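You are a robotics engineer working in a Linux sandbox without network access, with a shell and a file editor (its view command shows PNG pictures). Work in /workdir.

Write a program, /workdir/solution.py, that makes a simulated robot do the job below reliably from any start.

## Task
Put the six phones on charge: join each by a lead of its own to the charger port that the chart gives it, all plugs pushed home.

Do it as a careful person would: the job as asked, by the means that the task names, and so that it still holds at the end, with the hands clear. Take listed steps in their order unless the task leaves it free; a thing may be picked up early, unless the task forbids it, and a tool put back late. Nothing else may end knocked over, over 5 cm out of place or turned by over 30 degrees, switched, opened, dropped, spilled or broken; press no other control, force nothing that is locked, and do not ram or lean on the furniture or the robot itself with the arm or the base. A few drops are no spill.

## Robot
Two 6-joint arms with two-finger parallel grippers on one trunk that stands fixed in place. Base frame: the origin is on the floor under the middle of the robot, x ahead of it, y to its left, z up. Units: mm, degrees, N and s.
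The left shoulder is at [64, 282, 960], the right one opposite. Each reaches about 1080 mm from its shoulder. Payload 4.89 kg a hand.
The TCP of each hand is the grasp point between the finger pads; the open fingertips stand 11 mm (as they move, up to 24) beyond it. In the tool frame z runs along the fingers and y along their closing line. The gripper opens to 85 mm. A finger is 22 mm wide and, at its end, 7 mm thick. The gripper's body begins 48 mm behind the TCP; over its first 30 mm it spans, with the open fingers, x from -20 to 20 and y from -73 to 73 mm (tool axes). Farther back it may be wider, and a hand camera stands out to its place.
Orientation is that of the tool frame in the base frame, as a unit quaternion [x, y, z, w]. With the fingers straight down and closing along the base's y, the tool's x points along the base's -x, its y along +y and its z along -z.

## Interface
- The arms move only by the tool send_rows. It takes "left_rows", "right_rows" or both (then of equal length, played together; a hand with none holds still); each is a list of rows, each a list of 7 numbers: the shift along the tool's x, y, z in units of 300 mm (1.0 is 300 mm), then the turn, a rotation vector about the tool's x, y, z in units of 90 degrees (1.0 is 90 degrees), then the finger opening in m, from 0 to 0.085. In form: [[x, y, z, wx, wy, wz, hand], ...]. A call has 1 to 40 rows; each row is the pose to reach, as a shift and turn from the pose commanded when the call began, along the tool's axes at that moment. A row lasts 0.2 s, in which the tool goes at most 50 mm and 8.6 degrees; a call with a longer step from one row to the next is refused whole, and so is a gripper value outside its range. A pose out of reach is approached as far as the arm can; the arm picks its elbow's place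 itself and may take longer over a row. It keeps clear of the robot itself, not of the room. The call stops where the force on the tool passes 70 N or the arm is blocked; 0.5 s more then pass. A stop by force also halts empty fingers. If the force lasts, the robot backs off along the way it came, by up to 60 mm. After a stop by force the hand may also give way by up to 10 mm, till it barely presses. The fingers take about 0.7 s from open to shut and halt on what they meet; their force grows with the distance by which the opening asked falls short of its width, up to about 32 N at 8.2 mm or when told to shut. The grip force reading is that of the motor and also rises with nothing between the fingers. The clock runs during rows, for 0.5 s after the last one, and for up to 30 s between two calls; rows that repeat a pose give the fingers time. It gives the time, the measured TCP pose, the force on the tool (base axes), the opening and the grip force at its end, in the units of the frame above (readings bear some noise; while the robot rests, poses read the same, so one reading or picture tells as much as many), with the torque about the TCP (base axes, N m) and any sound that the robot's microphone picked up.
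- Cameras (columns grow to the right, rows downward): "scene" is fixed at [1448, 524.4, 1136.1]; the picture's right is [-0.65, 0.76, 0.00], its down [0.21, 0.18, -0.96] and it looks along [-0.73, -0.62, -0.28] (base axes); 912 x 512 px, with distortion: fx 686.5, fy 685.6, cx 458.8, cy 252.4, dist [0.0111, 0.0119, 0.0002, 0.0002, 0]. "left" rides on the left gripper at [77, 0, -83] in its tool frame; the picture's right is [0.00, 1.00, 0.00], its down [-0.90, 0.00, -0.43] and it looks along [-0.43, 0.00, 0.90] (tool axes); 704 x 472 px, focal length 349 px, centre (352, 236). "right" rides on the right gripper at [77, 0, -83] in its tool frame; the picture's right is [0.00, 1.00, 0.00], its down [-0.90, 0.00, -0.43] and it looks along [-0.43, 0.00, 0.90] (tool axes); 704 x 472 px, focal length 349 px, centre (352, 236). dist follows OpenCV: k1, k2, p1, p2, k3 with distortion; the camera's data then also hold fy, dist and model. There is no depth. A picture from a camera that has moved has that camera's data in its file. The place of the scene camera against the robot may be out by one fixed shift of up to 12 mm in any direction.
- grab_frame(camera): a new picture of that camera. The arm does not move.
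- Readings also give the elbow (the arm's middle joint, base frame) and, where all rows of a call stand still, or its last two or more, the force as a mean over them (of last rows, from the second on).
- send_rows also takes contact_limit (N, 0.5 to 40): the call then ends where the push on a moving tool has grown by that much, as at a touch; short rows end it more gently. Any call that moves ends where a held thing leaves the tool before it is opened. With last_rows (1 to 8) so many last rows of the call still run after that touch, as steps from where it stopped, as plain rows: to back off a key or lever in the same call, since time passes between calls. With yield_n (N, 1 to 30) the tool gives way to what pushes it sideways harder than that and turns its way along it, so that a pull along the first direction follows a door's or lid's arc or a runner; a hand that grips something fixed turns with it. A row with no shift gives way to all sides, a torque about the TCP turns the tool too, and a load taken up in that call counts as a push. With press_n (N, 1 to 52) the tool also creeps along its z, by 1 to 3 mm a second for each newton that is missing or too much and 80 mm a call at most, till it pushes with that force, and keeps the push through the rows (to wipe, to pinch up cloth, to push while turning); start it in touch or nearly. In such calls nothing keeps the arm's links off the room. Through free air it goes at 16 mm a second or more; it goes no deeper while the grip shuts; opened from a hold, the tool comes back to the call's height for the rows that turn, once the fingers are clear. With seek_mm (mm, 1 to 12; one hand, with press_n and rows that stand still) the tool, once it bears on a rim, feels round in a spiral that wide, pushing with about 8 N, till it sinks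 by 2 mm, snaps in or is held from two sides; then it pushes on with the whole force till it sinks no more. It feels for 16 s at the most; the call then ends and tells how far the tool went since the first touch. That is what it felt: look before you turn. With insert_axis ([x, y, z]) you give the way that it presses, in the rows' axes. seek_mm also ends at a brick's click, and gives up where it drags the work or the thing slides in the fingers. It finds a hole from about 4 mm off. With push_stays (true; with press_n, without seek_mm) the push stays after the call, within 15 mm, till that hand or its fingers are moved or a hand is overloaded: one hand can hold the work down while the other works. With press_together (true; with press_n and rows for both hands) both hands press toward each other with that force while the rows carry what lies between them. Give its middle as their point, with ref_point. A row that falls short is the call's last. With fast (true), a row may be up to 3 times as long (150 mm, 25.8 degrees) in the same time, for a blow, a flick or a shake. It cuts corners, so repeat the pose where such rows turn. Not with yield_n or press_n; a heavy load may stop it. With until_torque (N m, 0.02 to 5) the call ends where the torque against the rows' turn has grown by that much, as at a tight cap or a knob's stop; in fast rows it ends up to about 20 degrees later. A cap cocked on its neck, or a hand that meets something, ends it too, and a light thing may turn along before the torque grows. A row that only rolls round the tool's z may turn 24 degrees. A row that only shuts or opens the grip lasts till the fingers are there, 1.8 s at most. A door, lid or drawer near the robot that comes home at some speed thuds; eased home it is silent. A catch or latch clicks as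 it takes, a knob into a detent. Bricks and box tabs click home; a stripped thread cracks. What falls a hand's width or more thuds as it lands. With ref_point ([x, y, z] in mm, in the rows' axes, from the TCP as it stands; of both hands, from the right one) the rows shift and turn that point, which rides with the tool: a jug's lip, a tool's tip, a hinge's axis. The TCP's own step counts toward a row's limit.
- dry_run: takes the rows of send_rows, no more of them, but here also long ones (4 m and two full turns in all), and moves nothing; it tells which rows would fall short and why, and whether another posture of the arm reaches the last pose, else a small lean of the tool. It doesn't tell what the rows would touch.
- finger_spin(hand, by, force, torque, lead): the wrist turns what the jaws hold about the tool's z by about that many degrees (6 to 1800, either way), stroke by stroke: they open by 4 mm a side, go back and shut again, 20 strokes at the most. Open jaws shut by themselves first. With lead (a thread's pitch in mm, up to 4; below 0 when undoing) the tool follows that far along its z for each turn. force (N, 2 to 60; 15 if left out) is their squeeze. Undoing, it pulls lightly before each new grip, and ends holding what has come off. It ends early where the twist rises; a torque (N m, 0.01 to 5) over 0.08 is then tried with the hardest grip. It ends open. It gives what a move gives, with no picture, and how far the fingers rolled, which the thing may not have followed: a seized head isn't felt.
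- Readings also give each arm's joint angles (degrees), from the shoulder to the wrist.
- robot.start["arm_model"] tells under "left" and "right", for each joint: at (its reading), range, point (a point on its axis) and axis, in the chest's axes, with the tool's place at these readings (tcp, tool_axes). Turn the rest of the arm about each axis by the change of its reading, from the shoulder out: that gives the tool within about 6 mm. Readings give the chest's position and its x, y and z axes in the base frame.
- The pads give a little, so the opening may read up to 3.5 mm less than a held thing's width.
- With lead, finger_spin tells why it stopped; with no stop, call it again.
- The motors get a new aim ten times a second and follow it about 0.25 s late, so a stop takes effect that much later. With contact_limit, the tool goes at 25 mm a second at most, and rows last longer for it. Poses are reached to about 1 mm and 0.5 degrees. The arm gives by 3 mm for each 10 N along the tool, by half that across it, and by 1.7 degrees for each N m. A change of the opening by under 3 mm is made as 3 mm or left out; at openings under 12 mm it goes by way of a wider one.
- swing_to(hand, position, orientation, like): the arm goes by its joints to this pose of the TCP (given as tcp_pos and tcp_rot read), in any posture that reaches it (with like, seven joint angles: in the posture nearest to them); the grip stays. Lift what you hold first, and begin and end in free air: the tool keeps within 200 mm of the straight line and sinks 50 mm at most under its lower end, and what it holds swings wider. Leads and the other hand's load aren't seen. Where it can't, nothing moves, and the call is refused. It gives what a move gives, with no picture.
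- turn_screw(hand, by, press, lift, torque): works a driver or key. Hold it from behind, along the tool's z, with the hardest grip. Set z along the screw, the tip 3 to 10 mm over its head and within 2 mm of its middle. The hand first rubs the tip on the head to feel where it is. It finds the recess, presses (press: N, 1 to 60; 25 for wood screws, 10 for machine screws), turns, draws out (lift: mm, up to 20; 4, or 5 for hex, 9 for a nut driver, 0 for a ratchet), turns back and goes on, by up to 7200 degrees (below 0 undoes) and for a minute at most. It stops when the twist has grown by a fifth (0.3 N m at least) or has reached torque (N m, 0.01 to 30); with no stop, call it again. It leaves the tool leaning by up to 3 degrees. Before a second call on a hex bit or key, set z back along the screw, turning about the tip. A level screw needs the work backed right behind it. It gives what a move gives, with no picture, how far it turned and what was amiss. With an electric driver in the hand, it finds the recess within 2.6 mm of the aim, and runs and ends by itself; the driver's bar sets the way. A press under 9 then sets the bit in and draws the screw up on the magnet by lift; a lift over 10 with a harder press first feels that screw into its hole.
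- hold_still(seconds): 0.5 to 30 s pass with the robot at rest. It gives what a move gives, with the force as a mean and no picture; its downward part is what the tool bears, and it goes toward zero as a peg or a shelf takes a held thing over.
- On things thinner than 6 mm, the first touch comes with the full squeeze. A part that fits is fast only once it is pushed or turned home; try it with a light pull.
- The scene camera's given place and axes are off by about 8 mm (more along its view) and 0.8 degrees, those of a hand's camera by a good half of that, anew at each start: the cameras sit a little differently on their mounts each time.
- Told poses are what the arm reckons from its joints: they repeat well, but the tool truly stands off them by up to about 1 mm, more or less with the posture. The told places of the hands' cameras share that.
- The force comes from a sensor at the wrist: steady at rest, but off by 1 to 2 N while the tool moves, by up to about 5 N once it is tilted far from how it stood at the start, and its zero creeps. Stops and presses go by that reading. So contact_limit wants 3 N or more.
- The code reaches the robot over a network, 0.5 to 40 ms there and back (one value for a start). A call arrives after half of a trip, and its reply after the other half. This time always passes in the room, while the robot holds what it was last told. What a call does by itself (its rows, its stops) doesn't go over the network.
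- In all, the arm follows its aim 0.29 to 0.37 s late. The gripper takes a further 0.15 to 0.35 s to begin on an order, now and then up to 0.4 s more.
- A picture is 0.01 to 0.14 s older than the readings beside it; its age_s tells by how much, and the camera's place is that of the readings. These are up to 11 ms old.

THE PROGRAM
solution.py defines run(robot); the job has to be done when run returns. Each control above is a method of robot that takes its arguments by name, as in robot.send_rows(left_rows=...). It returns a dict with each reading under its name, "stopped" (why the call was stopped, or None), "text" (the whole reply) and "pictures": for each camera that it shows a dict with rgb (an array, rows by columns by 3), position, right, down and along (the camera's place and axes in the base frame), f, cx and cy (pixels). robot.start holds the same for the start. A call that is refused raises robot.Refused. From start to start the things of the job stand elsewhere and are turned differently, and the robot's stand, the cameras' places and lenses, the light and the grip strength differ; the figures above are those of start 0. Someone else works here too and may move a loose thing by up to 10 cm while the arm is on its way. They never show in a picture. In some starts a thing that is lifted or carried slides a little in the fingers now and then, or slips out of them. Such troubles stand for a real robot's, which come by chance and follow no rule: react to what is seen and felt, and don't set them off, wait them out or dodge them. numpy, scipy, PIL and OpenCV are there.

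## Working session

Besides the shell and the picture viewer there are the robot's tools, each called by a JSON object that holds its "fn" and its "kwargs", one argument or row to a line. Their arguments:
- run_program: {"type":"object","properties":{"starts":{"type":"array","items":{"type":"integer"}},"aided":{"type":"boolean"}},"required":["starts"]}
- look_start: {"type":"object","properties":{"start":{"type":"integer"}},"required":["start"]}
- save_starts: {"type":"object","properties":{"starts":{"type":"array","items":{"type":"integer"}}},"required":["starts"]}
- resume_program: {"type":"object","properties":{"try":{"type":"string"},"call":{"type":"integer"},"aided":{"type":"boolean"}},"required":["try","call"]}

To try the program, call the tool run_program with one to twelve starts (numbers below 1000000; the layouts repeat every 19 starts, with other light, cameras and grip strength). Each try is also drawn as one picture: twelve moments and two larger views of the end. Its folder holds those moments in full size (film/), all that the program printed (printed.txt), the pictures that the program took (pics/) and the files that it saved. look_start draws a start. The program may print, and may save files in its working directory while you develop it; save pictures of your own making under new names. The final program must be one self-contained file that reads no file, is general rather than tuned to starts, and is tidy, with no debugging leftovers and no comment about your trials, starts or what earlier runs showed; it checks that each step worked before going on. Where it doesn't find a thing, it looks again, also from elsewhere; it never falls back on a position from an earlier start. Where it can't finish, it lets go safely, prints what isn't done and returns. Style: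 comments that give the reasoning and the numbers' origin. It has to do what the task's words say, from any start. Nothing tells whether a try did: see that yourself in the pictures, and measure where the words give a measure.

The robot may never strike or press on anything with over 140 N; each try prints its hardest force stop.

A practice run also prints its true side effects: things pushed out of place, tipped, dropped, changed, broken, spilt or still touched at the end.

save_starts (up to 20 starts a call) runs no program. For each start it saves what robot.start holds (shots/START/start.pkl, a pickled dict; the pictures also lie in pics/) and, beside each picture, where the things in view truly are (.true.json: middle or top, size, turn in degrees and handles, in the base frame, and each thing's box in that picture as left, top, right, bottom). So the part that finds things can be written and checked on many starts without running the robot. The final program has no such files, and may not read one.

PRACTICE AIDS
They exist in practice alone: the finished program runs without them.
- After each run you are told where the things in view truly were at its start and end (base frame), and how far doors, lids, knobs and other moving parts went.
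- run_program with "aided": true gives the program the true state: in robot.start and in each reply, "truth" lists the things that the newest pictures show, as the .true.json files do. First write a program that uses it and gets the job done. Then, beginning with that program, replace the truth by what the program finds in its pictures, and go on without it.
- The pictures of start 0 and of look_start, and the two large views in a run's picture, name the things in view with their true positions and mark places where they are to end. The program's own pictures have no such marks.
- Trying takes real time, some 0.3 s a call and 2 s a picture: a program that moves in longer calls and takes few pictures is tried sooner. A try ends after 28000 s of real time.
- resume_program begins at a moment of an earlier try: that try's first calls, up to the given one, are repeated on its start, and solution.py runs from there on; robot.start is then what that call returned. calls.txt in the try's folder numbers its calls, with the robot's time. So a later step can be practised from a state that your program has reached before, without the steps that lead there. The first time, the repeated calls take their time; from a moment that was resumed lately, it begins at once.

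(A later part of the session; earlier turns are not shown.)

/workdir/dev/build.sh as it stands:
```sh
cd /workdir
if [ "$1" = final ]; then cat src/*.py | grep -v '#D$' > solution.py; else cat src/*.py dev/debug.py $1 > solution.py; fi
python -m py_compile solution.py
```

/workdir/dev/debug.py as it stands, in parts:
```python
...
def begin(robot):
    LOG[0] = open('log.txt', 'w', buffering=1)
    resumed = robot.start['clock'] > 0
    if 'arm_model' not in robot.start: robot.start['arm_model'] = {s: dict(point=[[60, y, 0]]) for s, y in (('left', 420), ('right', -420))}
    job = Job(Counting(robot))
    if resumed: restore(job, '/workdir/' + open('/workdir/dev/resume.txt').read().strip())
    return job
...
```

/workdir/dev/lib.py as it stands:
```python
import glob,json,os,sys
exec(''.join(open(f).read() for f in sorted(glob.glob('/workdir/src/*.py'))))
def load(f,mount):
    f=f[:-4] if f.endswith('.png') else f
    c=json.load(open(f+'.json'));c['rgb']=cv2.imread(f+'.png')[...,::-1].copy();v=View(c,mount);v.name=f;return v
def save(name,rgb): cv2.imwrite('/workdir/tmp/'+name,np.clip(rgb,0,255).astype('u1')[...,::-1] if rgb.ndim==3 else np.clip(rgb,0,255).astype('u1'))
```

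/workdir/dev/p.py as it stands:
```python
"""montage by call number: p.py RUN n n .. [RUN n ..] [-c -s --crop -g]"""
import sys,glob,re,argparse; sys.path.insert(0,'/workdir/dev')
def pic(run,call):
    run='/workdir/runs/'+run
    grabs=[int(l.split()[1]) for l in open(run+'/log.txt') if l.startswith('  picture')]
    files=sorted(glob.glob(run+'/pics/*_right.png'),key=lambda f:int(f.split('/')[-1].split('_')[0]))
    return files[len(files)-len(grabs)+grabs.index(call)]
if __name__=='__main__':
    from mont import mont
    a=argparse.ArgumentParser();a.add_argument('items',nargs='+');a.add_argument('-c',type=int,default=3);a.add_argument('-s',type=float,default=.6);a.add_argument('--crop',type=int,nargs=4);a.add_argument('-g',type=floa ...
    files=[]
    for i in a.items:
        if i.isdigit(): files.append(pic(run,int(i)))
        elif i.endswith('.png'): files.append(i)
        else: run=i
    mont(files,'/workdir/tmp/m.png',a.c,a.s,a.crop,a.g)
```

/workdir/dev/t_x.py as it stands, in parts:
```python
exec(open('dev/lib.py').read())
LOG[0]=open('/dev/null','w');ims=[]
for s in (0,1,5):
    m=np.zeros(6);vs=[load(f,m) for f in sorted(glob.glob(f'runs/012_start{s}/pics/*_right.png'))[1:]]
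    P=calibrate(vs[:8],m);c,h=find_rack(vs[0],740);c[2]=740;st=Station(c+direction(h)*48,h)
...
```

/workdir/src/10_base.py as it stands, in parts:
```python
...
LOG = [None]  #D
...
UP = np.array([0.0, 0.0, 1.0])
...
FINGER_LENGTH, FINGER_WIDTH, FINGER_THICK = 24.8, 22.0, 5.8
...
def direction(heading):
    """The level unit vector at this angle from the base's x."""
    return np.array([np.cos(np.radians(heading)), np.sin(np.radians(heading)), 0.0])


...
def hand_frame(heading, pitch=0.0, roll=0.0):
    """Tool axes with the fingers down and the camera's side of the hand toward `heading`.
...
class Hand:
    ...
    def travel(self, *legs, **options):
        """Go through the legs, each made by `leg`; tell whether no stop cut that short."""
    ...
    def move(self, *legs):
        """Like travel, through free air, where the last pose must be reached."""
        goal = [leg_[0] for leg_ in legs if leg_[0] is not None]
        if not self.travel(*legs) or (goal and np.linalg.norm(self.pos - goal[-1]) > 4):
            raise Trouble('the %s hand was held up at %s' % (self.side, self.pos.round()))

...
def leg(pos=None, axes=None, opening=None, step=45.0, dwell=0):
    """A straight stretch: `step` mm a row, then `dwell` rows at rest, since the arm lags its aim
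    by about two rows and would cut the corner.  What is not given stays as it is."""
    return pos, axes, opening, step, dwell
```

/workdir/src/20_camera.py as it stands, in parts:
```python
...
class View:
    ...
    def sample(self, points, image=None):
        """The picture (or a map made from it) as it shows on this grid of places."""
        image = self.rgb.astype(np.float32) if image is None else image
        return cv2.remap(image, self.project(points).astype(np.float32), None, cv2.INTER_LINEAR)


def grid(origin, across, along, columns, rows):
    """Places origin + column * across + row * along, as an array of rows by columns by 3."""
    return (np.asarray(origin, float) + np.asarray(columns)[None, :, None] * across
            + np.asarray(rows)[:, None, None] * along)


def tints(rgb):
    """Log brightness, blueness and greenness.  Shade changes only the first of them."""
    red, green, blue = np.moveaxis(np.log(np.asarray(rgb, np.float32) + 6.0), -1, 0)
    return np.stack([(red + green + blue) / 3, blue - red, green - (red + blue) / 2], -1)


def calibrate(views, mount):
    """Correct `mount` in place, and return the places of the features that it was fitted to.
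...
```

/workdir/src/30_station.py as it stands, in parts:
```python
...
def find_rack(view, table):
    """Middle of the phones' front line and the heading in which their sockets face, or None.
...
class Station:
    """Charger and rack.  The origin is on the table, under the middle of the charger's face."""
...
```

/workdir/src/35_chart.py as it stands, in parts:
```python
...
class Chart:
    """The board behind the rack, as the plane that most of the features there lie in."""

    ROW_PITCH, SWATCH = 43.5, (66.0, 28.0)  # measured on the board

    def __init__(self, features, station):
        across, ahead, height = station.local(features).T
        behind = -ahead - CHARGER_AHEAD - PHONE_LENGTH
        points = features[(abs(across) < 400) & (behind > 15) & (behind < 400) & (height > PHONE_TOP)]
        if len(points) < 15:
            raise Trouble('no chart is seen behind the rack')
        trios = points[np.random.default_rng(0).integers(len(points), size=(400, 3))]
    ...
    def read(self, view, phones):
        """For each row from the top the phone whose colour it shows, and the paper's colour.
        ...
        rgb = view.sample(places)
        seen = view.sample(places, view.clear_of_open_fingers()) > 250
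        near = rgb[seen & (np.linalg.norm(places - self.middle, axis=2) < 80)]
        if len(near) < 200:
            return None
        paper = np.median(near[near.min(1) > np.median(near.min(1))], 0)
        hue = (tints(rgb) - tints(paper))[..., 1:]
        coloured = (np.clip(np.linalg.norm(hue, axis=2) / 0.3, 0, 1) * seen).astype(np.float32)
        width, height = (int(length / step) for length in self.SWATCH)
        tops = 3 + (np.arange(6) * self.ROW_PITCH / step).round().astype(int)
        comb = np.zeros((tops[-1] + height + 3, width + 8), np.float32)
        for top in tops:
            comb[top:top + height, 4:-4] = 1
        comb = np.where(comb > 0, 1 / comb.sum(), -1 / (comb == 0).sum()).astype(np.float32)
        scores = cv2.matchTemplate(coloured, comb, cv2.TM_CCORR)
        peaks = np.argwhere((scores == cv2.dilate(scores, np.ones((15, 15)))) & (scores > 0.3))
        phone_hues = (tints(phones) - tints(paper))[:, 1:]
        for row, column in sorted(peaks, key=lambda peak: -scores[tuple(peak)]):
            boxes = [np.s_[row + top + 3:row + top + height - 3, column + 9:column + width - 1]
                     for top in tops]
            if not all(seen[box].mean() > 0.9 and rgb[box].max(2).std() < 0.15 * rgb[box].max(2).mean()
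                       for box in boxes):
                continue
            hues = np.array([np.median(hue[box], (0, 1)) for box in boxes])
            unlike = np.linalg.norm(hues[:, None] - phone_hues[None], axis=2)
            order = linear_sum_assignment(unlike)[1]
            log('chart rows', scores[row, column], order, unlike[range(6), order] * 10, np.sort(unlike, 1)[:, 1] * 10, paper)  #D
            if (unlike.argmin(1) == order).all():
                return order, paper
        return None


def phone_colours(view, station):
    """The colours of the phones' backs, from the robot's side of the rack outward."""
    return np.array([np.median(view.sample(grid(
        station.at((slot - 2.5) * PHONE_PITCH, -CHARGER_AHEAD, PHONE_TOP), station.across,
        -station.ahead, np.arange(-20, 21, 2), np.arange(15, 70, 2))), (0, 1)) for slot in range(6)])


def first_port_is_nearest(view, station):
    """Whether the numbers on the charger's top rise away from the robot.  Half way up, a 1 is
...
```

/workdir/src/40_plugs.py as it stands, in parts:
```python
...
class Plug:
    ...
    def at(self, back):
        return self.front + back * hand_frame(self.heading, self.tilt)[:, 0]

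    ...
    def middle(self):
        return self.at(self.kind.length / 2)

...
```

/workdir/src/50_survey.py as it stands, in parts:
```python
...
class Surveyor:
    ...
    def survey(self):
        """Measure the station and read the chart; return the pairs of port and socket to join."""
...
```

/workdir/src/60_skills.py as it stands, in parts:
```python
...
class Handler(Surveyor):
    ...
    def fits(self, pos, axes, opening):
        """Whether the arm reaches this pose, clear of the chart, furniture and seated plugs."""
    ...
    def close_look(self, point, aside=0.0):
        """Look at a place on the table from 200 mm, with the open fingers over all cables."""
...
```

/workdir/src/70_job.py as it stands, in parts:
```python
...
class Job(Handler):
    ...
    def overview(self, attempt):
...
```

View /workdir/tmp/m.png

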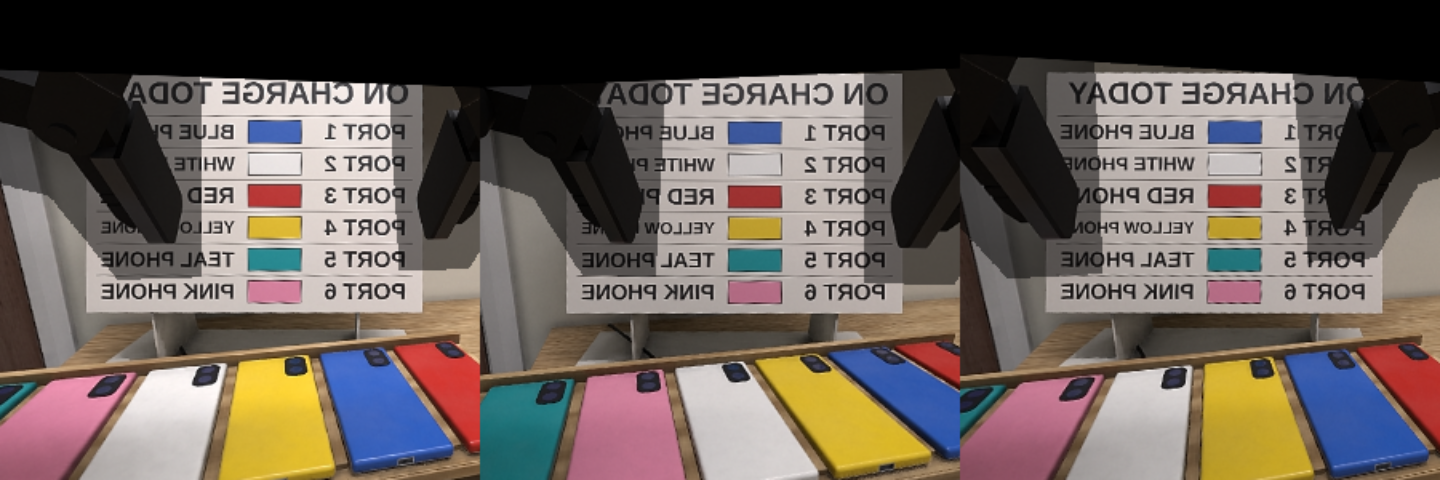

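```bash
cd /workdir; python - <<'E'
import re
s=open('src/35_chart.py').read()
old=s[s.index("        width, height = (int(length / step) for length in self.SWATCH)"):s.index("def phone_colours")]
new='''        width, height = (int(length / step) for length in self.SWATCH)
        columns = []
        for pitch in np.arange(*self.ROW_PITCHES):
            tops = 3 + (np.arange(6) * pitch / step).round().astype(int)
            comb = np.zeros((tops[-1] + height + 3, width + 8), np.float32)
            for top in tops:
                comb[top:top + height, 4:-4] = 1
            comb = np.where(comb > 0, 1 / comb.sum(), -1 / (comb == 0).sum()).astype(np.float32)
            scores = cv2.matchTemplate(coloured, comb, cv2.TM_CCORR)
            peaks = np.argwhere((scores == cv2.dilate(scores, np.ones((15, 15)))) & (scores > 0.3))
            columns += [(scores[row, column], pitch, [  #D
            columns += [(scores[row, column], [
                np.s_[row + top + 3:row + top + height - 3, column + 9:column + width - 1]
                for top in tops]) for row, column in peaks]
        phone_hues = (tints(phones) - tints(paper))[:, 1:]
        bright = rgb.max(2)
        for _, boxes in sorted(columns, key=lambda column: -column[0]):
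            if all(seen[box].mean() > 0.9 and bright[box].std() < 0.15 * bright[box].mean()
                   for box in boxes):
                hues = np.array([np.median(hue[box], (0, 1)) for box in boxes])
                unlike = np.linalg.norm(hues[:, None] - phone_hues[None], axis=2)
                order = unlike.argmin(1)
                log('chart rows', _, (boxes[5][0].start - boxes[0][0].start) * 0.4, order, unlike[range(6), order] * 10, np.sort(unlike, 1)[:, 1] * 10, paper)  #D
                if len(set(order)) == 6:
                    return order, paper
        return None


'''
new=new.replace("            columns += [(scores[row, column], pitch, [  #D\n","")
s=s.replace(old,new).replace("    ROW_PITCH, SWATCH = 43.5, (66.0, 28.0)  # measured on the board","    SWATCH, ROW_PITCHES = (66.0, 28.0), (36.0, 48.0)  # its fields as measured, some 42 mm apart")
open('src/35_chart.py','w').write(s)
E
cat > dev/t_chart.py <<'E'
exec(open('dev/lib.py').read())
LOG[0]=sys.stdout
import builtins
_log=log
def log(*a):
    if a[0]=='chart rows': _log(*a)
for r in [f'012_start{s}' for s in range(8)]+['017_start4','017_start0']:
    m=np.zeros(6);vs=[load(f,m) for f in sorted(glob.glob(f'runs/{r}/pics/*_right.png'))[1:]]
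    P=calibrate(vs[:8],m);c,h=find_rack(vs[0],740);c[2]=740;st=Station(c+direction(h)*48,h)
    ch=Chart(P,st);ph=phone_colours(vs[0],st)
    print(r,[(ch.read(v,ph) or [None])[0] for v in (vs[2],)],first_port_is_nearest(vs[0],st))
E
python dev/t_chart.py
```

```text
012_start0 [None] False
012_start1 [None] False
012_start2 [None] False
012_start3 [None] False
012_start4 [None] False
012_start5 [None] False
012_start6 [None] False
012_start7 [None] False
chart rows 0.7408275 40.0 [4 2 5 3 0 1] [2.4 0.  1.8 1.  1.1 0.1] [ 7.4  4.1  8.7 11.   5.8  4.2] [217.4 206.9 201.3]
017_start4 [array([4, 2, 5, 3, 0, 1])] False
chart rows 0.7356086 40.0 [4 2 5 3 0 1] [1.8 0.1 1.  0.2 0.6 0. ] [ 7.1  4.2  8.8 11.   6.   4.3] [147.8 141.  135.3]
017_start0 [array([4, 2, 5, 3, 0, 1])] False
```

```bash
cd /workdir; python dev/p.py 017_start0 159 175 177 188 208 272 -c 3 -s 0.75; grep -A3 '^ends\|^overview' runs/017_start0/log.txt | grep -v '^    r\|picture\|^--' | sed -n 7,24p | cut -c1-330
```

```text
ends [sb(618,20,37 q0.69), sb(887,-39,87 q0.67), sb(752,19,82 q0.60), sb(940,148,314 q0.41)] [[16.8  6.7  6.3  4.1]
 [ 6.9  6.7  6.   4.1]
 [ 6.9 12.2  6.   4.1]]
overview [sw(698,-51,87 q0.73), sw(989,-46,114 q0.72), wb(789,11,81 q0.72), ww(852,-41,96 q0.71), ww(736,-54,87 q0.70), ww(1021,-34,111 q0.69), sw(817,-47,92 q0.69), wb(935,-49,97 q0.68), sb(887,-39,87 q0.67), sb(752,18,82 q0.65), sw(940,148,314 q0.42), sw(800,65,288 q0.42), sw(936,65,110 q0.40), sw(799,81,109 q0.39), sw(744,60,
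overview [sw(698,-52,91 q0.73), sw(989,-45,115 q0.72), sw(817,-47,92 q0.72), sb(752,18,82 q0.72), wb(789,11,81 q0.71), ww(852,-41,97 q0.70), ww(1020,-34,111 q0.70), wb(935,-48,96 q0.68), sb(887,-38,87 q0.67), sw(940,148,313 q0.42), sw(800,65,288 q0.41), sw(761,116,254 q0.41), sw(936,65,110 q0.41), sw(730,25,75 q0.38), sw(828,131
ends [sw(698,-52,91 q0.73), sw(989,-45,115 q0.72), sw(817,-47,92 q0.72), sw(940,148,313 q0.42), sw(800,65,288 q0.41), sw(761,116,254 q0.41), sw(936,65,110 q0.41), sw(730,25,75 q0.38), sw(828,131,281 q0.38), sw(722,-13,80 q0.37)] [[20.8  7.2  7.6  4.2  4.4  4.3  4.1 13.5  3.9 14.2]
 [ 7.3  7.2 16.7  4.2  4.1  4.1  4.1  3.8  3.8  3.7]
 [ 7.3 16.7  7.2  4.2  4.1  4.1  4.1  3.8  3.8  3.7]]
overview [sw(989,-45,115 q0.72), wb(789,10,81 q0.72), sb(752,18,82 q0.71), ww(1020,-34,111 q0.70), ww(852,-41,96 q0.69), sw(817,-47,92 q0.68), wb(935,-49,96 q0.68), sb(887,-39,87 q0.68), sw(800,65,288 q0.41), sb(940,147,313 q0.41), sw(928,84,294 q0.40), sw(603,60,249 q0.39), sw(702,2,130 q0.36), sw(662,44,140 q0.36), sw(590,11,2
overview [sw(989,-46,114 q0.72), ww(852,-41,96 q0.71), sb(741,8,87 q0.71), sw(817,-47,92 q0.69), ww(1020,-34,111 q0.69), wb(935,-49,97 q0.68), sb(887,-39,87 q0.68), sw(940,147,313 q0.41), ww(849,90,95 q0.40), sw(807,143,260 q0.40), sw(936,65,110 q0.40), sw(811,54,275 q0.40), sw(603,59,248 q0.37), sw(701,3,130 q0.35)]
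ends [sb(741,8,87 q0.71), sb(887,-39,87 q0.68)] [[12.8  6.8]
 [ 7.1 12.3]]
overview [ww(852,-42,92 q0.75), sw(988,-45,115 q0.72), sw(817,-47,83 q0.71), ww(1020,-34,111 q0.69), wb(934,-49,96 q0.68), sb(887,-38,87 q0.67), sw(851,52,268 q0.46), sw(824,-4,86 q0.44), sw(940,148,313 q0.41), sw(936,65,110 q0.41), sw(824,77,274 q0.39), sw(821,123,274 q0.37), sw(603,59,249 q0.37), sw(859,130,269 q0.36), sw(701,
overview [sw(989,-45,114 q0.72), ww(1021,-34,111 q0.69), wb(935,-49,96 q0.68), sb(887,-38,87 q0.67), ww(783,6,58 q0.60), ww(849,-44,77 q0.59), sb(907,125,251 q0.54), sw(940,148,313 q0.42), sw(936,65,110 q0.41), sw(894,88,241 q0.39), sw(603,59,249 q0.39), sw(835,43,191 q0.38), sw(850,64,71 q0.38)]
overview [ww(849,-46,74 q0.74), sw(988,-45,115 q0.73), ww(1020,-34,111 q0.69), sb(887,-39,87 q0.69), wb(934,-49,96 q0.68), ww(771,6,59 q0.56), sw(897,97,247 q0.43), sw(826,48,54 q0.43), sw(928,84,295 q0.41), sw(941,147,312 q0.40), sw(603,59,243 q0.36)]
overview [sw(989,-45,115 q0.72), ww(1020,-34,111 q0.69), wb(934,-49,96 q0.68), sb(887,-39,86 q0.67), ww(773,6,50 q0.60), sw(848,40,38 q0.51), sw(831,34,180 q0.42), sw(939,62,113 q0.42), sb(940,148,314 q0.42), sw(602,58,250 q0.38), sw(882,23,16 q0.38), sw(943,44,203 q0.37), sw(834,-9,43 q0.36), sw(700,4,131 q0.35)]
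ends [sw(989,-45,115 q0.72), sw(848,40,38 q0.51), sw(831,34,180 q0.42), sw(939,62,113 q0.42), sw(602,58,250 q0.38), sw(882,23,16 q0.38), sw(943,44,203 q0.37), sw(834,-9,43 q0.36), sw(700,4,131 q0.35)] [[11.2  5.2  4.4  4.6  3.8  4.2  4.3  3.8  3.5]
 [16.6 14.   4.2  4.2  3.8 13.1  3.7 13.   3.5]
```

View /workdir/tmp/m.png

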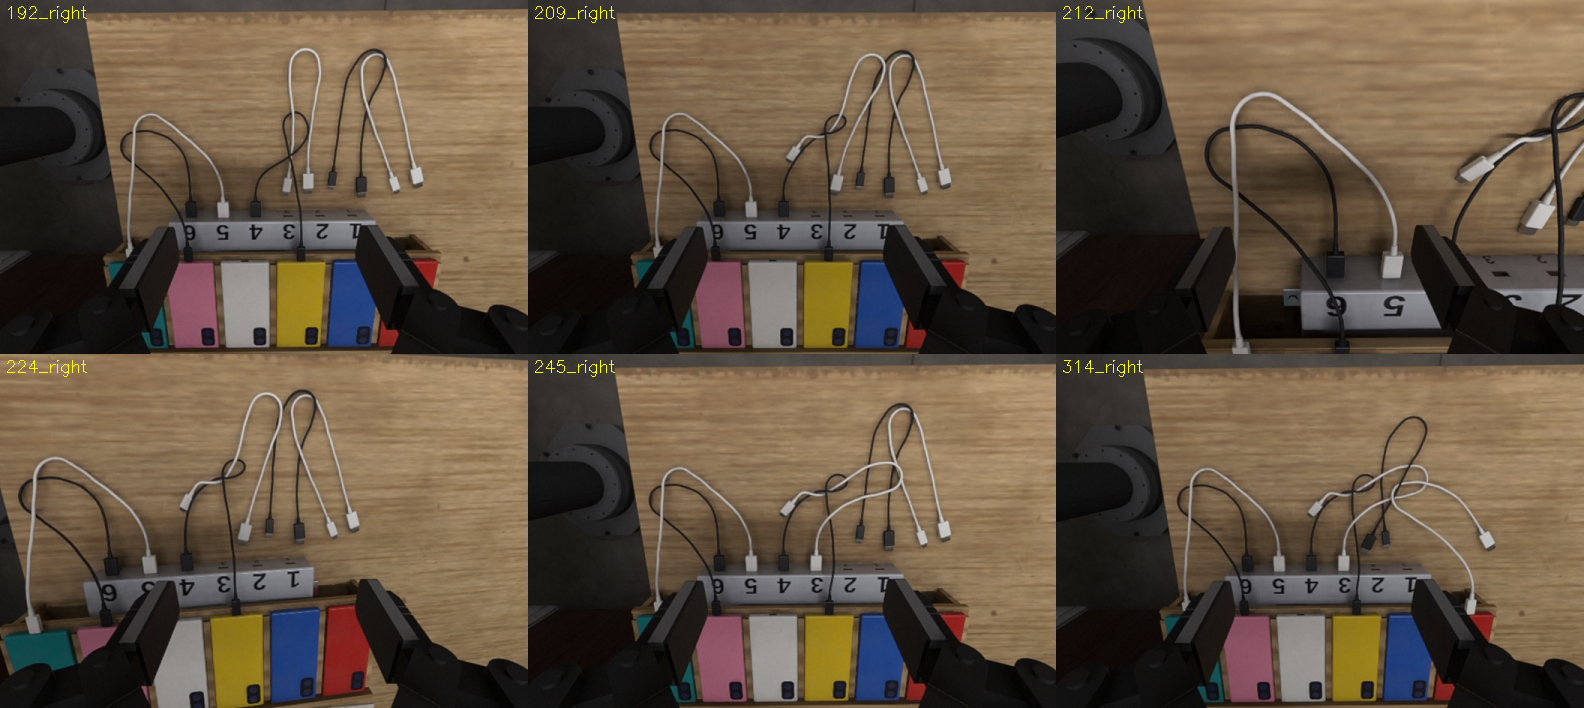

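```bash
cd /workdir
python - <<'E'
import json,glob,numpy as np
for s in range(19):
    T={}
    for f in glob.glob(f'shots/{s}/pics/*.true.json'):
        d=json.load(open(f))
        for t in (d if isinstance(d,list) else d.get('things',d.get('truth',[]))):
            T[t['name']]=t
    if s==0: print(list(T.keys())[:20], next(iter(T.values())))
    P=sorted([(t['centre'][0],t['centre'][1],(t['yaw']-90)%360,n[0]) for n,t in T.items() if 'plug' in n])
    print(s,' '.join('%s%.0f,%.0f/%.0f'%(k,x,y,h) for x,y,h,k in P))
E
cat dev/stations.py | head -30
```

```text
['white charging lead', 'wide white plug', 'small white plug', 'black charging lead', 'wide black plug', 'small black plug'] {'name': 'white charging lead', 'centre': [724.0, 67.0, 742.0], 'corners': [[717.0, 144.0, 742.0], [700.0, -22.0, 743.0], [738.0, -21.0, 744.0], [744.0, 141.0, 742.0]], 'top_z': 744.0, 'box': [44, 206, 212, 249]}
0 s699,-43/87 w737,-45/87 s754,27/81 w790,19/80
1 s681,-63/96 w719,-60/96 s761,-66/61 w798,-77/57
2 s668,-89/93 w706,-87/93 s735,-27/78 w772,-35/78
3 s662,-12/96 w700,-8/96 s736,-28/99 w773,-23/99
4 s653,-132/82 w690,-138/82 s732,-118/79 w767,-127/88
5 s657,6/82 w691,19/74 s739,-4/102 w777,-10/103
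6 s674,-36/101 w713,-33/106 s744,-91/95 w782,-88/95
7 s652,16/98 w690,21/98 s745,-32/102 w782,-24/102
8 s673,-9/74 w709,-16/80 s765,-13/98 w785,-25/94
9 s663,24/99 w701,30/99 s731,-21/90 w769,-21/90
10 s673,27/82 w706,30/80 s737,-36/96 w775,-32/98
11 s658,-12/88 w697,-12/89 s729,4/102 w768,6/101
12 s665,-7/108 w702,4/108 s738,-43/94 w776,-40/94
13 s672,-31/121 w704,-12/121 s742,-33/84 w780,-37/84
14 s653,-34/94 w691,-32/94 s732,-44/94 w770,-42/94
15 s659,-15/95 w696,-12/95 s755,1/74 w792,-9/74
16 s677,-2/78 w714,-9/78 s757,29/82 w794,22/91
17 s658,-9/88 w696,-10/88 s739,-6/101 w776,1/101
18 s658,-10/83 w696,-16/85 s731,-31/95 w768,-28/95
import pickle,json,numpy as np,cv2,sys
sys.path.insert(0,'dev')
out={}
for i in range(19):
    s=pickle.load(open(f'shots/{i}/start.pkl','rb'));c=s['pictures']['scene']
    # orthophoto at z=812
    xs=np.arange(400,1250,1.0);ys=np.arange(-500,200,1.0)
    X,Y=np.meshgrid(xs,ys);P=np.stack([X,Y,np.full_like(X,811)],-1)-c['position']
    z=P@c['along'];u=(P@c['right'])/z;v=(P@c['down'])/z
    r2=u*u+v*v;d=c.get('dist',np.zeros(5));k=1+d[0]*r2+d[1]*r2*r2
    o=cv2.remap(c['rgb'],(u*k*c['f']+c['cx']).astype('f4'),(v*k*c.get('fy',c['f'])+c['cy']).astype('f4'),1)
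    h=cv2.cvtColor(o,cv2.COLOR_RGB2HSV)
    res={}
    for n,m in dict(red=((h[...,0]<6)|(h[...,0]>174))&(h[...,1]>170)&(h[...,2]>100),teal=(abs(h[...,0].astype(int)-89)<10)&(h[...,1]>130)&(h[...,2]>60)).items():
        N,lab,st,ce=cv2.connectedComponentsWithStats(m.astype('u1'))
        ks=[k for k in range(1,N) if st[k,4]>4000]
        k=max(ks,key=lambda k:ce[k][1]);res[n]=ce[k]+[400,-500]
    d=res['red']-res['teal'];yaw=np.degrees(np.arctan2(d[1],d[0]));u=d/np.linalg.norm(d);n=np.array([-u[1],u[0]])
    red=res['red']+n*70;teal=res['teal']+n*70
    pl=[t for t in json.load(open(f'shots/{i}/pics/000_scene.true.json'))['things'] if 'plug' in t['name']]
    far=max(pl,key=lambda t:np.hypot(t['centre'][0]-60,t['centre'][1]+420))
    dr=lambda p:np.hypot(p[0]-60,p[1]+420);dl=lambda p:np.hypot(p[0]-60,p[1]-420)
    tcp=red+n*18
    print(i,'red',red.round(),'len %.0f yaw %.1f'%(np.linalg.norm(d),yaw),'dR %.0f dL %.0f'%(dr(tcp),dl(tcp)),'perp R %.0f L %.0f'%((tcp-[60,-420])@u,(tcp-[60,420])@u),'| far plug',far['centre'],far['yaw'],'dR %.0f dL %.0f'%(dr(far['centre']),dl(far['centre'])))
    out[i]=dict(red=red,yaw=yaw,plugs=pl)
pickle.dump(out,open('tmp/stations.pkl','wb'))
```

```bash
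cd /workdir; python - <<'E'
exec(open('dev/lib.py').read())
LOG[0]=open('/dev/null','w')
ims=[]
for s in range(8):
    m=np.zeros(6);vs=[load(f,m) for f in sorted(glob.glob(f'runs/012_start{s}/pics/*_right.png'))[1:]]
    P=calibrate(vs[:8],m);c,h=find_rack(vs[0],740);c[2]=740;st=Station(c+direction(h)*50,h)
    pl=grid(st.at(0,0,4),st.across,st.ahead,np.arange(-270,320,1.),np.arange(330,-60,-1.))
    im=vs[7].sample(pl).copy()
    # reach limits
    r=np.hypot(pl[...,0]-60,pl[...,1]+420)
    im[abs(r-927)<0.7]=(0,255,0); im[abs(r-952)<0.7]=(255,255,0); im[abs(r-1010)<0.7]=(255,0,0)
    for k in range(6): cv2.line(im,(270+int((k-2.5)*48),330),(270+int((k-2.5)*48),296),(0,0,255),1)
    cv2.putText(im,str(s),(10,30),0,1,(0,255,255),2)
    ims.append(im)
save('m.png',np.vstack([np.hstack(ims[:3]),np.hstack(ims[3:6]),np.hstack(ims[6:]+[0*ims[0]])])[::1,::1])
im=cv2.imread('tmp/m.png');cv2.imwrite('tmp/m.png',cv2.resize(im,None,fx=.85,fy=.85,interpolation=cv2.INTER_AREA))
E
```

```text
(no output)
```

View /workdir/tmp/m.png

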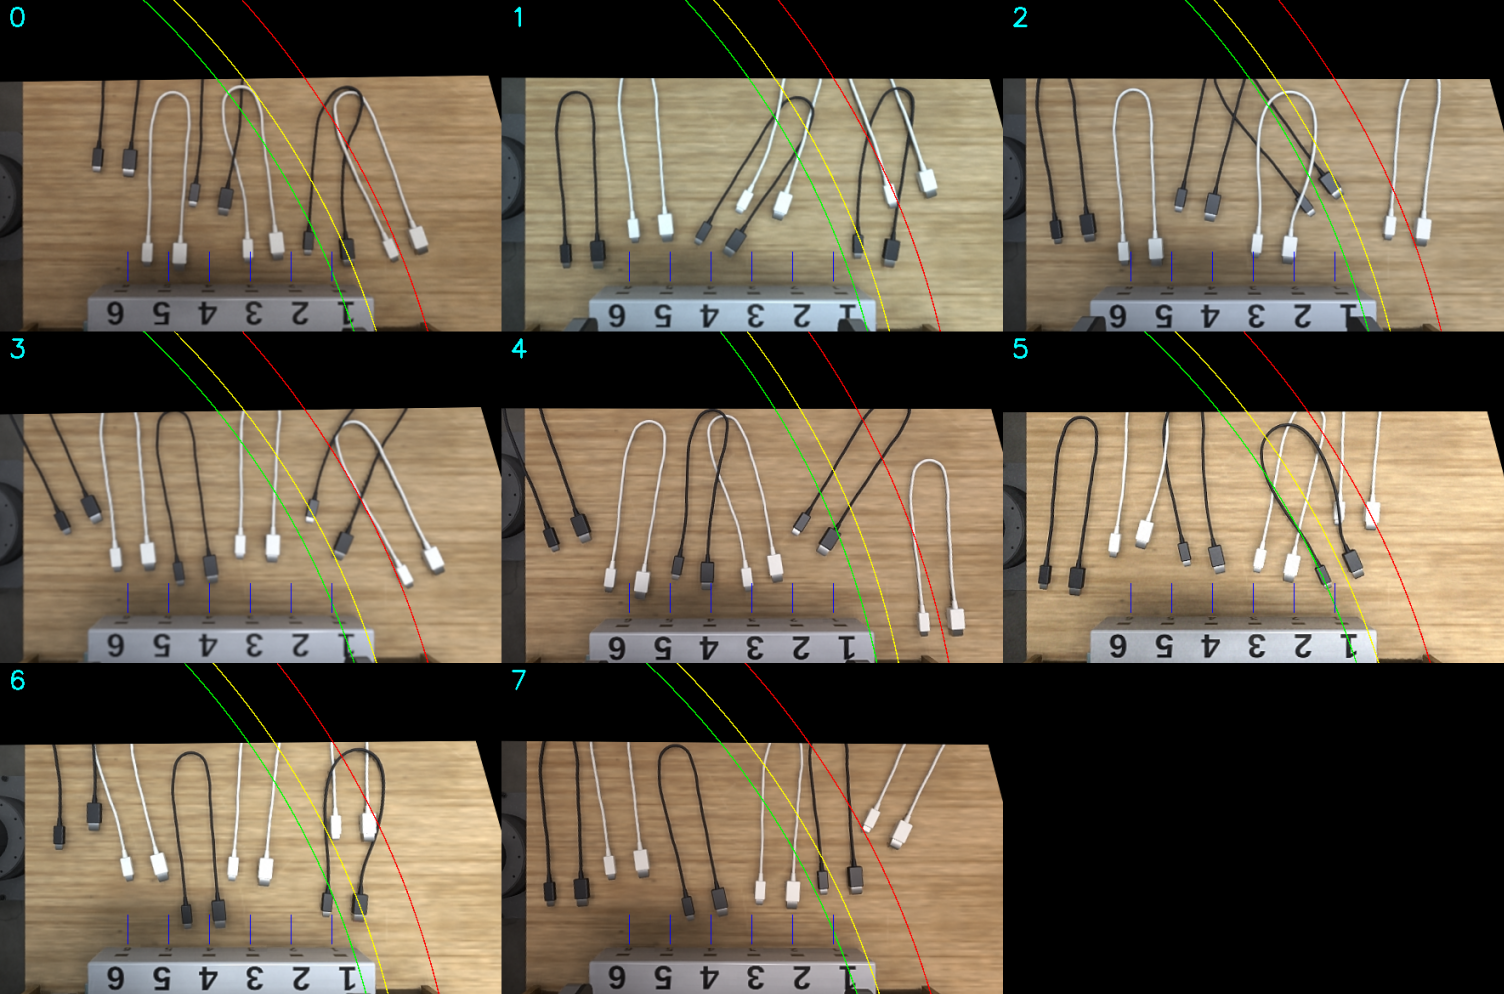

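```bash
cd /workdir; cat > dev/x2.py <<'E'

def run(robot):
    job = begin(robot); pairs = job.survey(); job.holes = [h for p in pairs for h in p]
    hand, st = job.hand, job.station
    top, plugs = job.overview(0)
    def near(x, y): return min(plugs, key=lambda p: np.linalg.norm(p.middle[:2] - [x, y]))
    for (x, y), shift, turn, force, hh in (((1021, -22), (-10, -40), 0, 3, 0), ((1011, -62), (-50, -10), -20, 3, 0), ((752, 30), (5, -45), 15, 3, 0), ((620, 70), (-20, -40), 0, 5, 0), ((600, 30), (30, 0), 0, 2, 0)):
        close = job.close_look(np.array([x, y, st.table + 4.]))
        plugs = [p for p in close.plugs() if p.score > .55]
        plug = near(x, y)
        heading = plug.heading + hh
        for roll in range(0, 50, 3):
            axes = hand_frame(heading, 0, roll)
            edge = np.array([0, FINGER_THICK if roll else 0, FINGER_LENGTH])
            if (axes @ edge)[2] > (axes @ (edge * [1, -1, 1]))[2]: edge = edge * [1, -1, 1]
            at = plug.middle.copy(); at[2] = st.table + plug.kind.height
            pos = at - axes @ edge
            if job.fits(pos + 10 * UP, axes, 0): break
        hand.move(leg(pos + 60 * UP, axes, 0, dwell=2), leg(pos + 6 * UP, step=20, dwell=1))
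        hand.travel(leg(pos - 3 * UP, step=2), contact_limit=3)
        dz = hand.pos[2] - pos[2]
        to_axes = hand_frame(heading + turn, 0, roll)
        to = at + [*shift, dz] - to_axes @ edge
        hand.travel(leg(to, to_axes, step=4, dwell=1), press_n=force, insert_axis=[float(v) for v in hand.aim_axes.T @ -UP])
        F = hand.force.copy(); z = hand.pos[2] - to[2]
        hand.move(leg(hand.pos + 60 * UP))
        close = job.close_look(at + [*shift, 0])
        after = min((p for p in close.plugs() if p.score > .5), key=lambda p: np.linalg.norm(p.middle[:2] - at[:2] - shift))
        print(plug, 'roll', roll, 'dz %.1f %.1f' % (dz, z), 'F', F, 'want', shift, turn, 'got', (after.middle - plug.middle)[:2], '%.0f' % (after.heading - plug.heading), after)
E
echo runs/017_start0/state_021.pkl > dev/resume.txt; sh dev/build.sh dev/x2.py
```

```text
(no output)
```

{"fn": "resume_program", "kwargs": {
  "try": "017_start0",
  "call": 21
}}

```text
start 0: the program crashed; ended at 49 s after 8 calls; force stops 0; side effects: none; picture: runs/018_start0/film.png
truly, at the start (base frame, mm): white charging lead middle [959.0, 71.0, 743.0]; wide white plug middle [1016.0, -26.0, 744.0], turned -160.0 degrees; small white plug middle [985.0, -38.0, 743.0], turned -156.0 degrees; black charging lead middle [918.0, 75.0, 743.0]; wide black plug middle [933.0, -40.0, 744.0], turned -174.0 degrees; small black plug middle [888.0, -30.0, 743.0], turned 176.0 degrees; white charging lead middle [819.0, 74.0, 743.0]; wide white plug middle [851.0, -33.0, 744.0], turned -174.0 degrees; small white plug middle [817.0, -38.0, 743.0], turned -178.0 degrees; black charging lead middle [786.0, 133.0, 743.0]; wide black plug middle [790.0, 19.0, 745.0], turned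 170.0 degrees; small black plug middle [754.0, 27.0, 743.0], turned 171.0 degrees; white charging lead middle [724.0, 67.0, 742.0]; wide white plug middle [737.0, -45.0, 744.0], turned 177.0 degrees; small white plug middle [699.0, -43.0, 743.0], turned 177.0 degrees; black charging lead middle [669.0, 177.0, 741.0]
truly, at the end (base frame, mm): white charging lead middle [959.0, 68.0, 743.0]; wide white plug middle [1014.0, -34.0, 744.0], turned -160.0 degrees; small white plug middle [985.0, -38.0, 743.0], turned -156.0 degrees; black charging lead middle [918.0, 75.0, 743.0]; wide black plug middle [933.0, -40.0, 744.0], turned -174.0 degrees; small black plug middle [888.0, -30.0, 743.0], turned 176.0 degrees; white charging lead middle [819.0, 74.0, 743.0]; wide white plug middle [851.0, -33.0, 744.0], turned -174.0 degrees; small white plug middle [817.0, -38.0, 743.0], turned -178.0 degrees; black charging lead middle [786.0, 133.0, 743.0]; wide black plug middle [790.0, 19.0, 745.0], turned 170.0 degrees; small black plug middle [754.0, 27.0, 743.0], turned 171.0 degrees; white charging lead middle [724.0, 67.0, 742.0]; wide white plug middle [737.0, -45.0, 744.0], turned 177.0 degrees; small white plug middle [699.0, -43.0, 743.0], turned 177.0 degrees; black charging lead middle [669.0, 177.0, 741.0]
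Traceback (most recent call last):
  File "solution.py", line 1445, in run
    hand.move(leg(hand.pos + 60 * UP))
    ~~~~~~~~~^^^^^^^^^^^^^^^^^^^^^^^^^
  File "solution.py", line 135, in move
    raise Trouble('the %s hand was held up at %s' % (self.side, self.pos.round()))
<run_path>.Trouble: the right hand was held up at [997. -65. 832.]
```

```bash
cd /workdir; grep -v '^overview' runs/018_start0/log.txt | cut -c1-200; tail -4 runs/018_start0/calls.txt | cut -c1-300
```

```text
    r 8 aim [ 784.5   17.4 1030. ] at [ 784.1   17.5 1029.3] F [ 0.1 -0.7 -0.6] gap 85.1 t 34.3  
  picture 23
    r 7 aim [963.7 -22.  872.8] at [963.3 -22.6 872.3] F [0.3 0.4 0.6] gap 85.1 t 39.0  
  picture 25
    r 9 aim [1007.5  -25.9  778. ] at [1007.6  -26.7  778.1] F [0.6 0.7 0.4] gap 0.0 t 43.1  
    r 5 aim [1007.5  -25.9  769. ] at [1007.8  -26.7  771.4] F [0.6 0.7 1.1] gap 0.0 t 45.1 stopped in row 5 (right hand): the force on the tool changed by as muc 
    r 12 aim [997.5 -65.9 771.4] at [997.7 -63.8 776.4] F [4.1 7.4 7.9] gap 0.0 t 48.2  
    r 2 aim [997.7 -63.8 836.4] at [996.9 -65.3 832.2] F [0.2 0.9 0.3] gap 0.0 t 49.4  
26 43.1 s send_rows
27 45.1 s send_rows
28 48.2 s send_rows
29 49.4 s send_rows
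```

```bash
cd /workdir; python - <<'E'
s=open('dev/x2.py').read()
s=s.replace("""        hand.travel(leg(to, to_axes, step=4, dwell=1), press_n=force, insert_axis=[float(v) for v in hand.aim_axes.T @ -UP])
""","""        hand.travel(leg(hand.pos - force * 0.25 * UP, dwell=2))
        to[2] = hand.aim[2]; a0 = hand.aim.copy()
        for k in (1, 2, 3):
            hand.travel(leg(a0 + (to - a0) * k / 3, hand_frame(heading + turn * k / 3, 0, roll), step=3))
""").replace("hand.move(leg(hand.pos + 60 * UP))","hand.travel(leg(hand.pos + 60 * UP))").replace("(((1021, -22), (-10, -40), 0, 3, 0), ((1011, -62), (-50, -10), -20, 3, 0), ((752, 30), (5, -45), 15, 3, 0), ((620, 70), (-20, -40), 0, 5, 0), ((600, 30), (30, 0), 0, 2, 0))","(((1021, -22), (5, 30), 0, 4, 0), ((988, -35), (-25, 0), -15, 4, 0), ((752, 30), (5, -45), 15, 4, 0), ((620, 70), (-20, -40), 0, 6, 0), ((600, 30), (30, 0), 0, 3, 0))")
open('dev/x2.py','w').write(s)
E
sh dev/build.sh dev/x2.py
```

```text
(no output)
```

{"fn": "resume_program", "kwargs": {
  "try": "017_start0",
  "call": 21
}}

```text
start 0: the program ran to its end; ended at 127 s after 57 calls; force stops 0; side effects: none; picture: runs/019_start0/film.png
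truly, at the start (base frame, mm): white charging lead middle [959.0, 71.0, 743.0]; wide white plug middle [1016.0, -26.0, 744.0], turned -160.0 degrees; small white plug middle [985.0, -38.0, 743.0], turned -156.0 degrees; black charging lead middle [918.0, 75.0, 743.0]; wide black plug middle [933.0, -40.0, 744.0], turned -174.0 degrees; small black plug middle [888.0, -30.0, 743.0], turned 176.0 degrees; white charging lead middle [819.0, 74.0, 743.0]; wide white plug middle [851.0, -33.0, 744.0], turned -174.0 degrees; small white plug middle [817.0, -38.0, 743.0], turned -178.0 degrees; black charging lead middle [786.0, 133.0, 743.0]; wide black plug middle [790.0, 19.0, 745.0], turned 170.0 degrees; small black plug middle [754.0, 27.0, 743.0], turned 171.0 degrees; white charging lead middle [724.0, 67.0, 742.0]; wide white plug middle [737.0, -45.0, 744.0], turned 177.0 degrees; small white plug middle [699.0, -43.0, 743.0], turned 177.0 degrees; black charging lead middle [669.0, 177.0, 741.0]
truly, at the end (base frame, mm): white charging lead middle [953.0, 81.0, 743.0]; wide white plug middle [1021.0, -4.0, 744.0], turned -160.0 degrees; small white plug middle [964.0, -39.0, 743.0], turned -170.0 degrees; black charging lead middle [915.0, 76.0, 743.0]; wide black plug middle [933.0, -40.0, 744.0], turned -175.0 degrees; small black plug middle [888.0, -30.0, 743.0], turned 176.0 degrees; white charging lead middle [819.0, 74.0, 743.0]; wide white plug middle [851.0, -33.0, 744.0], turned -174.0 degrees; small white plug middle [817.0, -38.0, 743.0], turned -178.0 degrees; black charging lead middle [783.0, 113.0, 743.0]; wide black plug middle [791.0, 17.0, 744.0], turned 165.0 degrees; small black plug middle [758.0, -8.0, 743.0], turned 176.0 degrees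; white charging lead middle [724.0, 67.0, 742.0]; wide white plug middle [737.0, -45.0, 744.0], turned 177.0 degrees; small white plug middle [699.0, -43.0, 743.0], turned 177.0 degrees; black charging lead middle [658.0, 163.0, 742.0]
ww(1020,-34,110 q0.75) roll 33 dz -0.6 0.8 F [ 0.9 -2.   4.3] want (5, 30) 0 got [ 5.1 22.5] 1 ww(1025,-12,112 q0.73)
sw(988,-46,114 q0.78) roll 21 dz -0.8 1.0 F [ 2.  -0.1  5. ] want (-25, 0) -15 got [-20.   -0.7] -13 sw(966,-47,101 q0.76)
sb(752,18,82 q0.68) roll 0 dz -0.5 0.8 F [-0.3  3.1  5.8] want (5, -45) 15 got [  4.5 -34.6] 5 sb(758,-17,87 q0.79)
sb(641,59,86 q0.74) roll 0 dz -0.6 -0.1 F [1.3 2.8 5.6] want (-20, -40) 0 got [-14.  -27.5] -2 sb(626,32,84 q0.76)
sb(627,32,84 q0.76) roll 0 dz -0.4 0.2 F [-1.8 -0.5  2.8] want (30, 0) 0 got [23.1  2.5] 6 sb(651,34,90 q0.73)
```

```bash
cd /workdir; grep -v '^overview' runs/019_start0/log.txt | cut -c1-100 | grep -v 'gap 85'
```

```text
  picture 23
  picture 25
    r 9 aim [1007.6  -26.   778. ] at [1007.9  -25.8  778.5] F [0.2 0.7 0.6] gap 0.0 t 42.7  
    r 5 aim [1007.6  -26.   769. ] at [1008.   -25.8  771.4] F [0.3 1.  1.4] gap 0.0 t 44.7 stopped 
    r 3 aim [1008.   -25.8  770.4] at [1008.   -25.8  771.4] F [0.5 1.  2.9] gap 0.0 t 46.0  
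    r 4 aim [1009.5  -15.9  770.7] at [1009.3  -16.   771.4] F [ 0.2 -1.2  3.7] gap 0.0 t 47.5  
    r 4 aim [1011.    -6.   770.7] at [1010.9   -6.5  771.6] F [ 0.5 -0.6  3.2] gap 0.0 t 49.0  
    r 4 aim [1012.6    4.   770.7] at [1011.3    3.3  771.5] F [ 0.9 -2.   4.3] gap 0.0 t 50.6  
    r 2 aim [1011.3    3.3  831.5] at [1011.7    5.   829. ] F [ 0.6  1.  -0.3] gap 0.0 t 51.8  
  picture 34
  picture 36
    r 9 aim [980.5 -37.3 778.2] at [980.2 -37.7 777.6] F [ 0.2  0.3 -0.2] gap 0.0 t 60.5  
    r 5 aim [980.5 -37.3 769.2] at [980.8 -37.3 771.4] F [0.6 0.3 1. ] gap 0.0 t 62.2 stopped in row
    r 3 aim [980.8 -37.3 770.4] at [980.8 -37.3 771.4] F [0.2 0.2 2.6] gap 0.0 t 63.5  
    r 3 aim [972.3 -37.  770.7] at [972.2 -36.7 771.4] F [1.9 0.2 2.7] gap 0.0 t 64.8  
    r 3 aim [963.8 -36.7 770.7] at [963.9 -37.1 771.4] F [1.9 0.2 3.1] gap 0.0 t 66.2  
    r 3 aim [955.3 -36.4 770.7] at [955.2 -36.5 771.7] F [ 2.  -0.1  5. ] gap 0.0 t 67.5  
    r 2 aim [955.2 -36.5 831.7] at [954.7 -36.1 829.4] F [-0.1  0.   0.3] gap 0.0 t 68.6  
  picture 45
  picture 47
    r 8 aim [754.   29.  777.8] at [754.6  29.3 778.1] F [-0.3 -0.3  0.2] gap 0.0 t 78.5  
    r 5 aim [754.   29.  768.8] at [754.5  29.6 771.3] F [0.  0.  0.8] gap 0.0 t 80.4 stopped in row
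    r 3 aim [754.5  29.6 770.3] at [754.5  29.6 771.3] F [0.1 0.2 2.7] gap 0.0 t 81.7  
    r 6 aim [756.   14.4 770.6] at [755.2  15.  771.6] F [-0.2  2.3  3.7] gap 0.0 t 83.6  
    r 6 aim [757.5  -0.8 770.6] at [757.9  -0.5 771.2] F [-0.5  2.4  4.1] gap 0.0 t 85.5  
    r 6 aim [759.  -16.  770.6] at [759.4 -15.9 771.4] F [-0.3  3.1  5.8] gap 0.0 t 87.4  
    r 2 aim [759.4 -15.9 831.4] at [759.6 -16.8 829.1] F [ 0.5  0.3 -0.3] gap 0.0 t 88.5  
  picture 56
  picture 58
    r 7 aim [641.4  70.3 777.8] at [641.6  70.1 777.6] F [-0.2 -0.1  0.2] gap 0.0 t 98.3  
    r 5 aim [641.4  70.3 768.8] at [641.5  70.1 771.2] F [0.3 0.3 0.8] gap 0.0 t 100.2 stopped in ro
    r 3 aim [641.5  70.1 769.7] at [641.5  70.1 771.2] F [-0.1 -0.7  2.6] gap 0.0 t 101.5  
    r 5 aim [634.8  56.8 771.2] at [635.4  58.5 771.5] F [1.  2.6 4.3] gap 0.0 t 103.2  
    r 6 aim [628.1  43.5 771.2] at [627.4  43.4 771.2] F [0.8 2.8 5.1] gap 0.0 t 105.1  
    r 5 aim [621.4  30.3 771.2] at [621.3  29.6 771.1] F [1.3 2.8 5.6] gap 0.0 t 106.8  
    r 2 aim [621.3  29.6 831.1] at [621.1  28.7 829.3] F [-0.1  0.   0. ] gap 0.0 t 107.9  
  picture 67
  picture 69
    r 7 aim [627.9  42.7 777.8] at [628.   42.6 777.7] F [ 0.  -0.4 -0.1] gap 0.0 t 117.2  
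    r 5 aim [627.9  42.7 768.8] at [628.1  42.9 771.4] F [-0.4 -0.4  0.4] gap 0.0 t 118.9 stopped in
    r 3 aim [628.1  42.9 770.6] at [628.1  42.9 771.4] F [-0.7 -0.2  2.9] gap 0.0 t 120.2  
    r 4 aim [638.   42.8 770.9] at [638.   42.5 771.3] F [-1.7 -1.2  2.8] gap 0.0 t 121.7  
    r 4 aim [648.   42.8 770.9] at [647.3  43.2 771.3] F [-2.2 -0.6  3.5] gap 0.0 t 123.2  
    r 4 aim [657.9  42.7 770.9] at [657.6  43.3 771.1] F [-1.8 -0.5  2.8] gap 0.0 t 124.8  
    r 2 aim [657.6  43.3 831.1] at [657.4  42.7 830.7] F [ 0.1  0.2 -0.1] gap 0.0 t 125.9  
  picture 78
```

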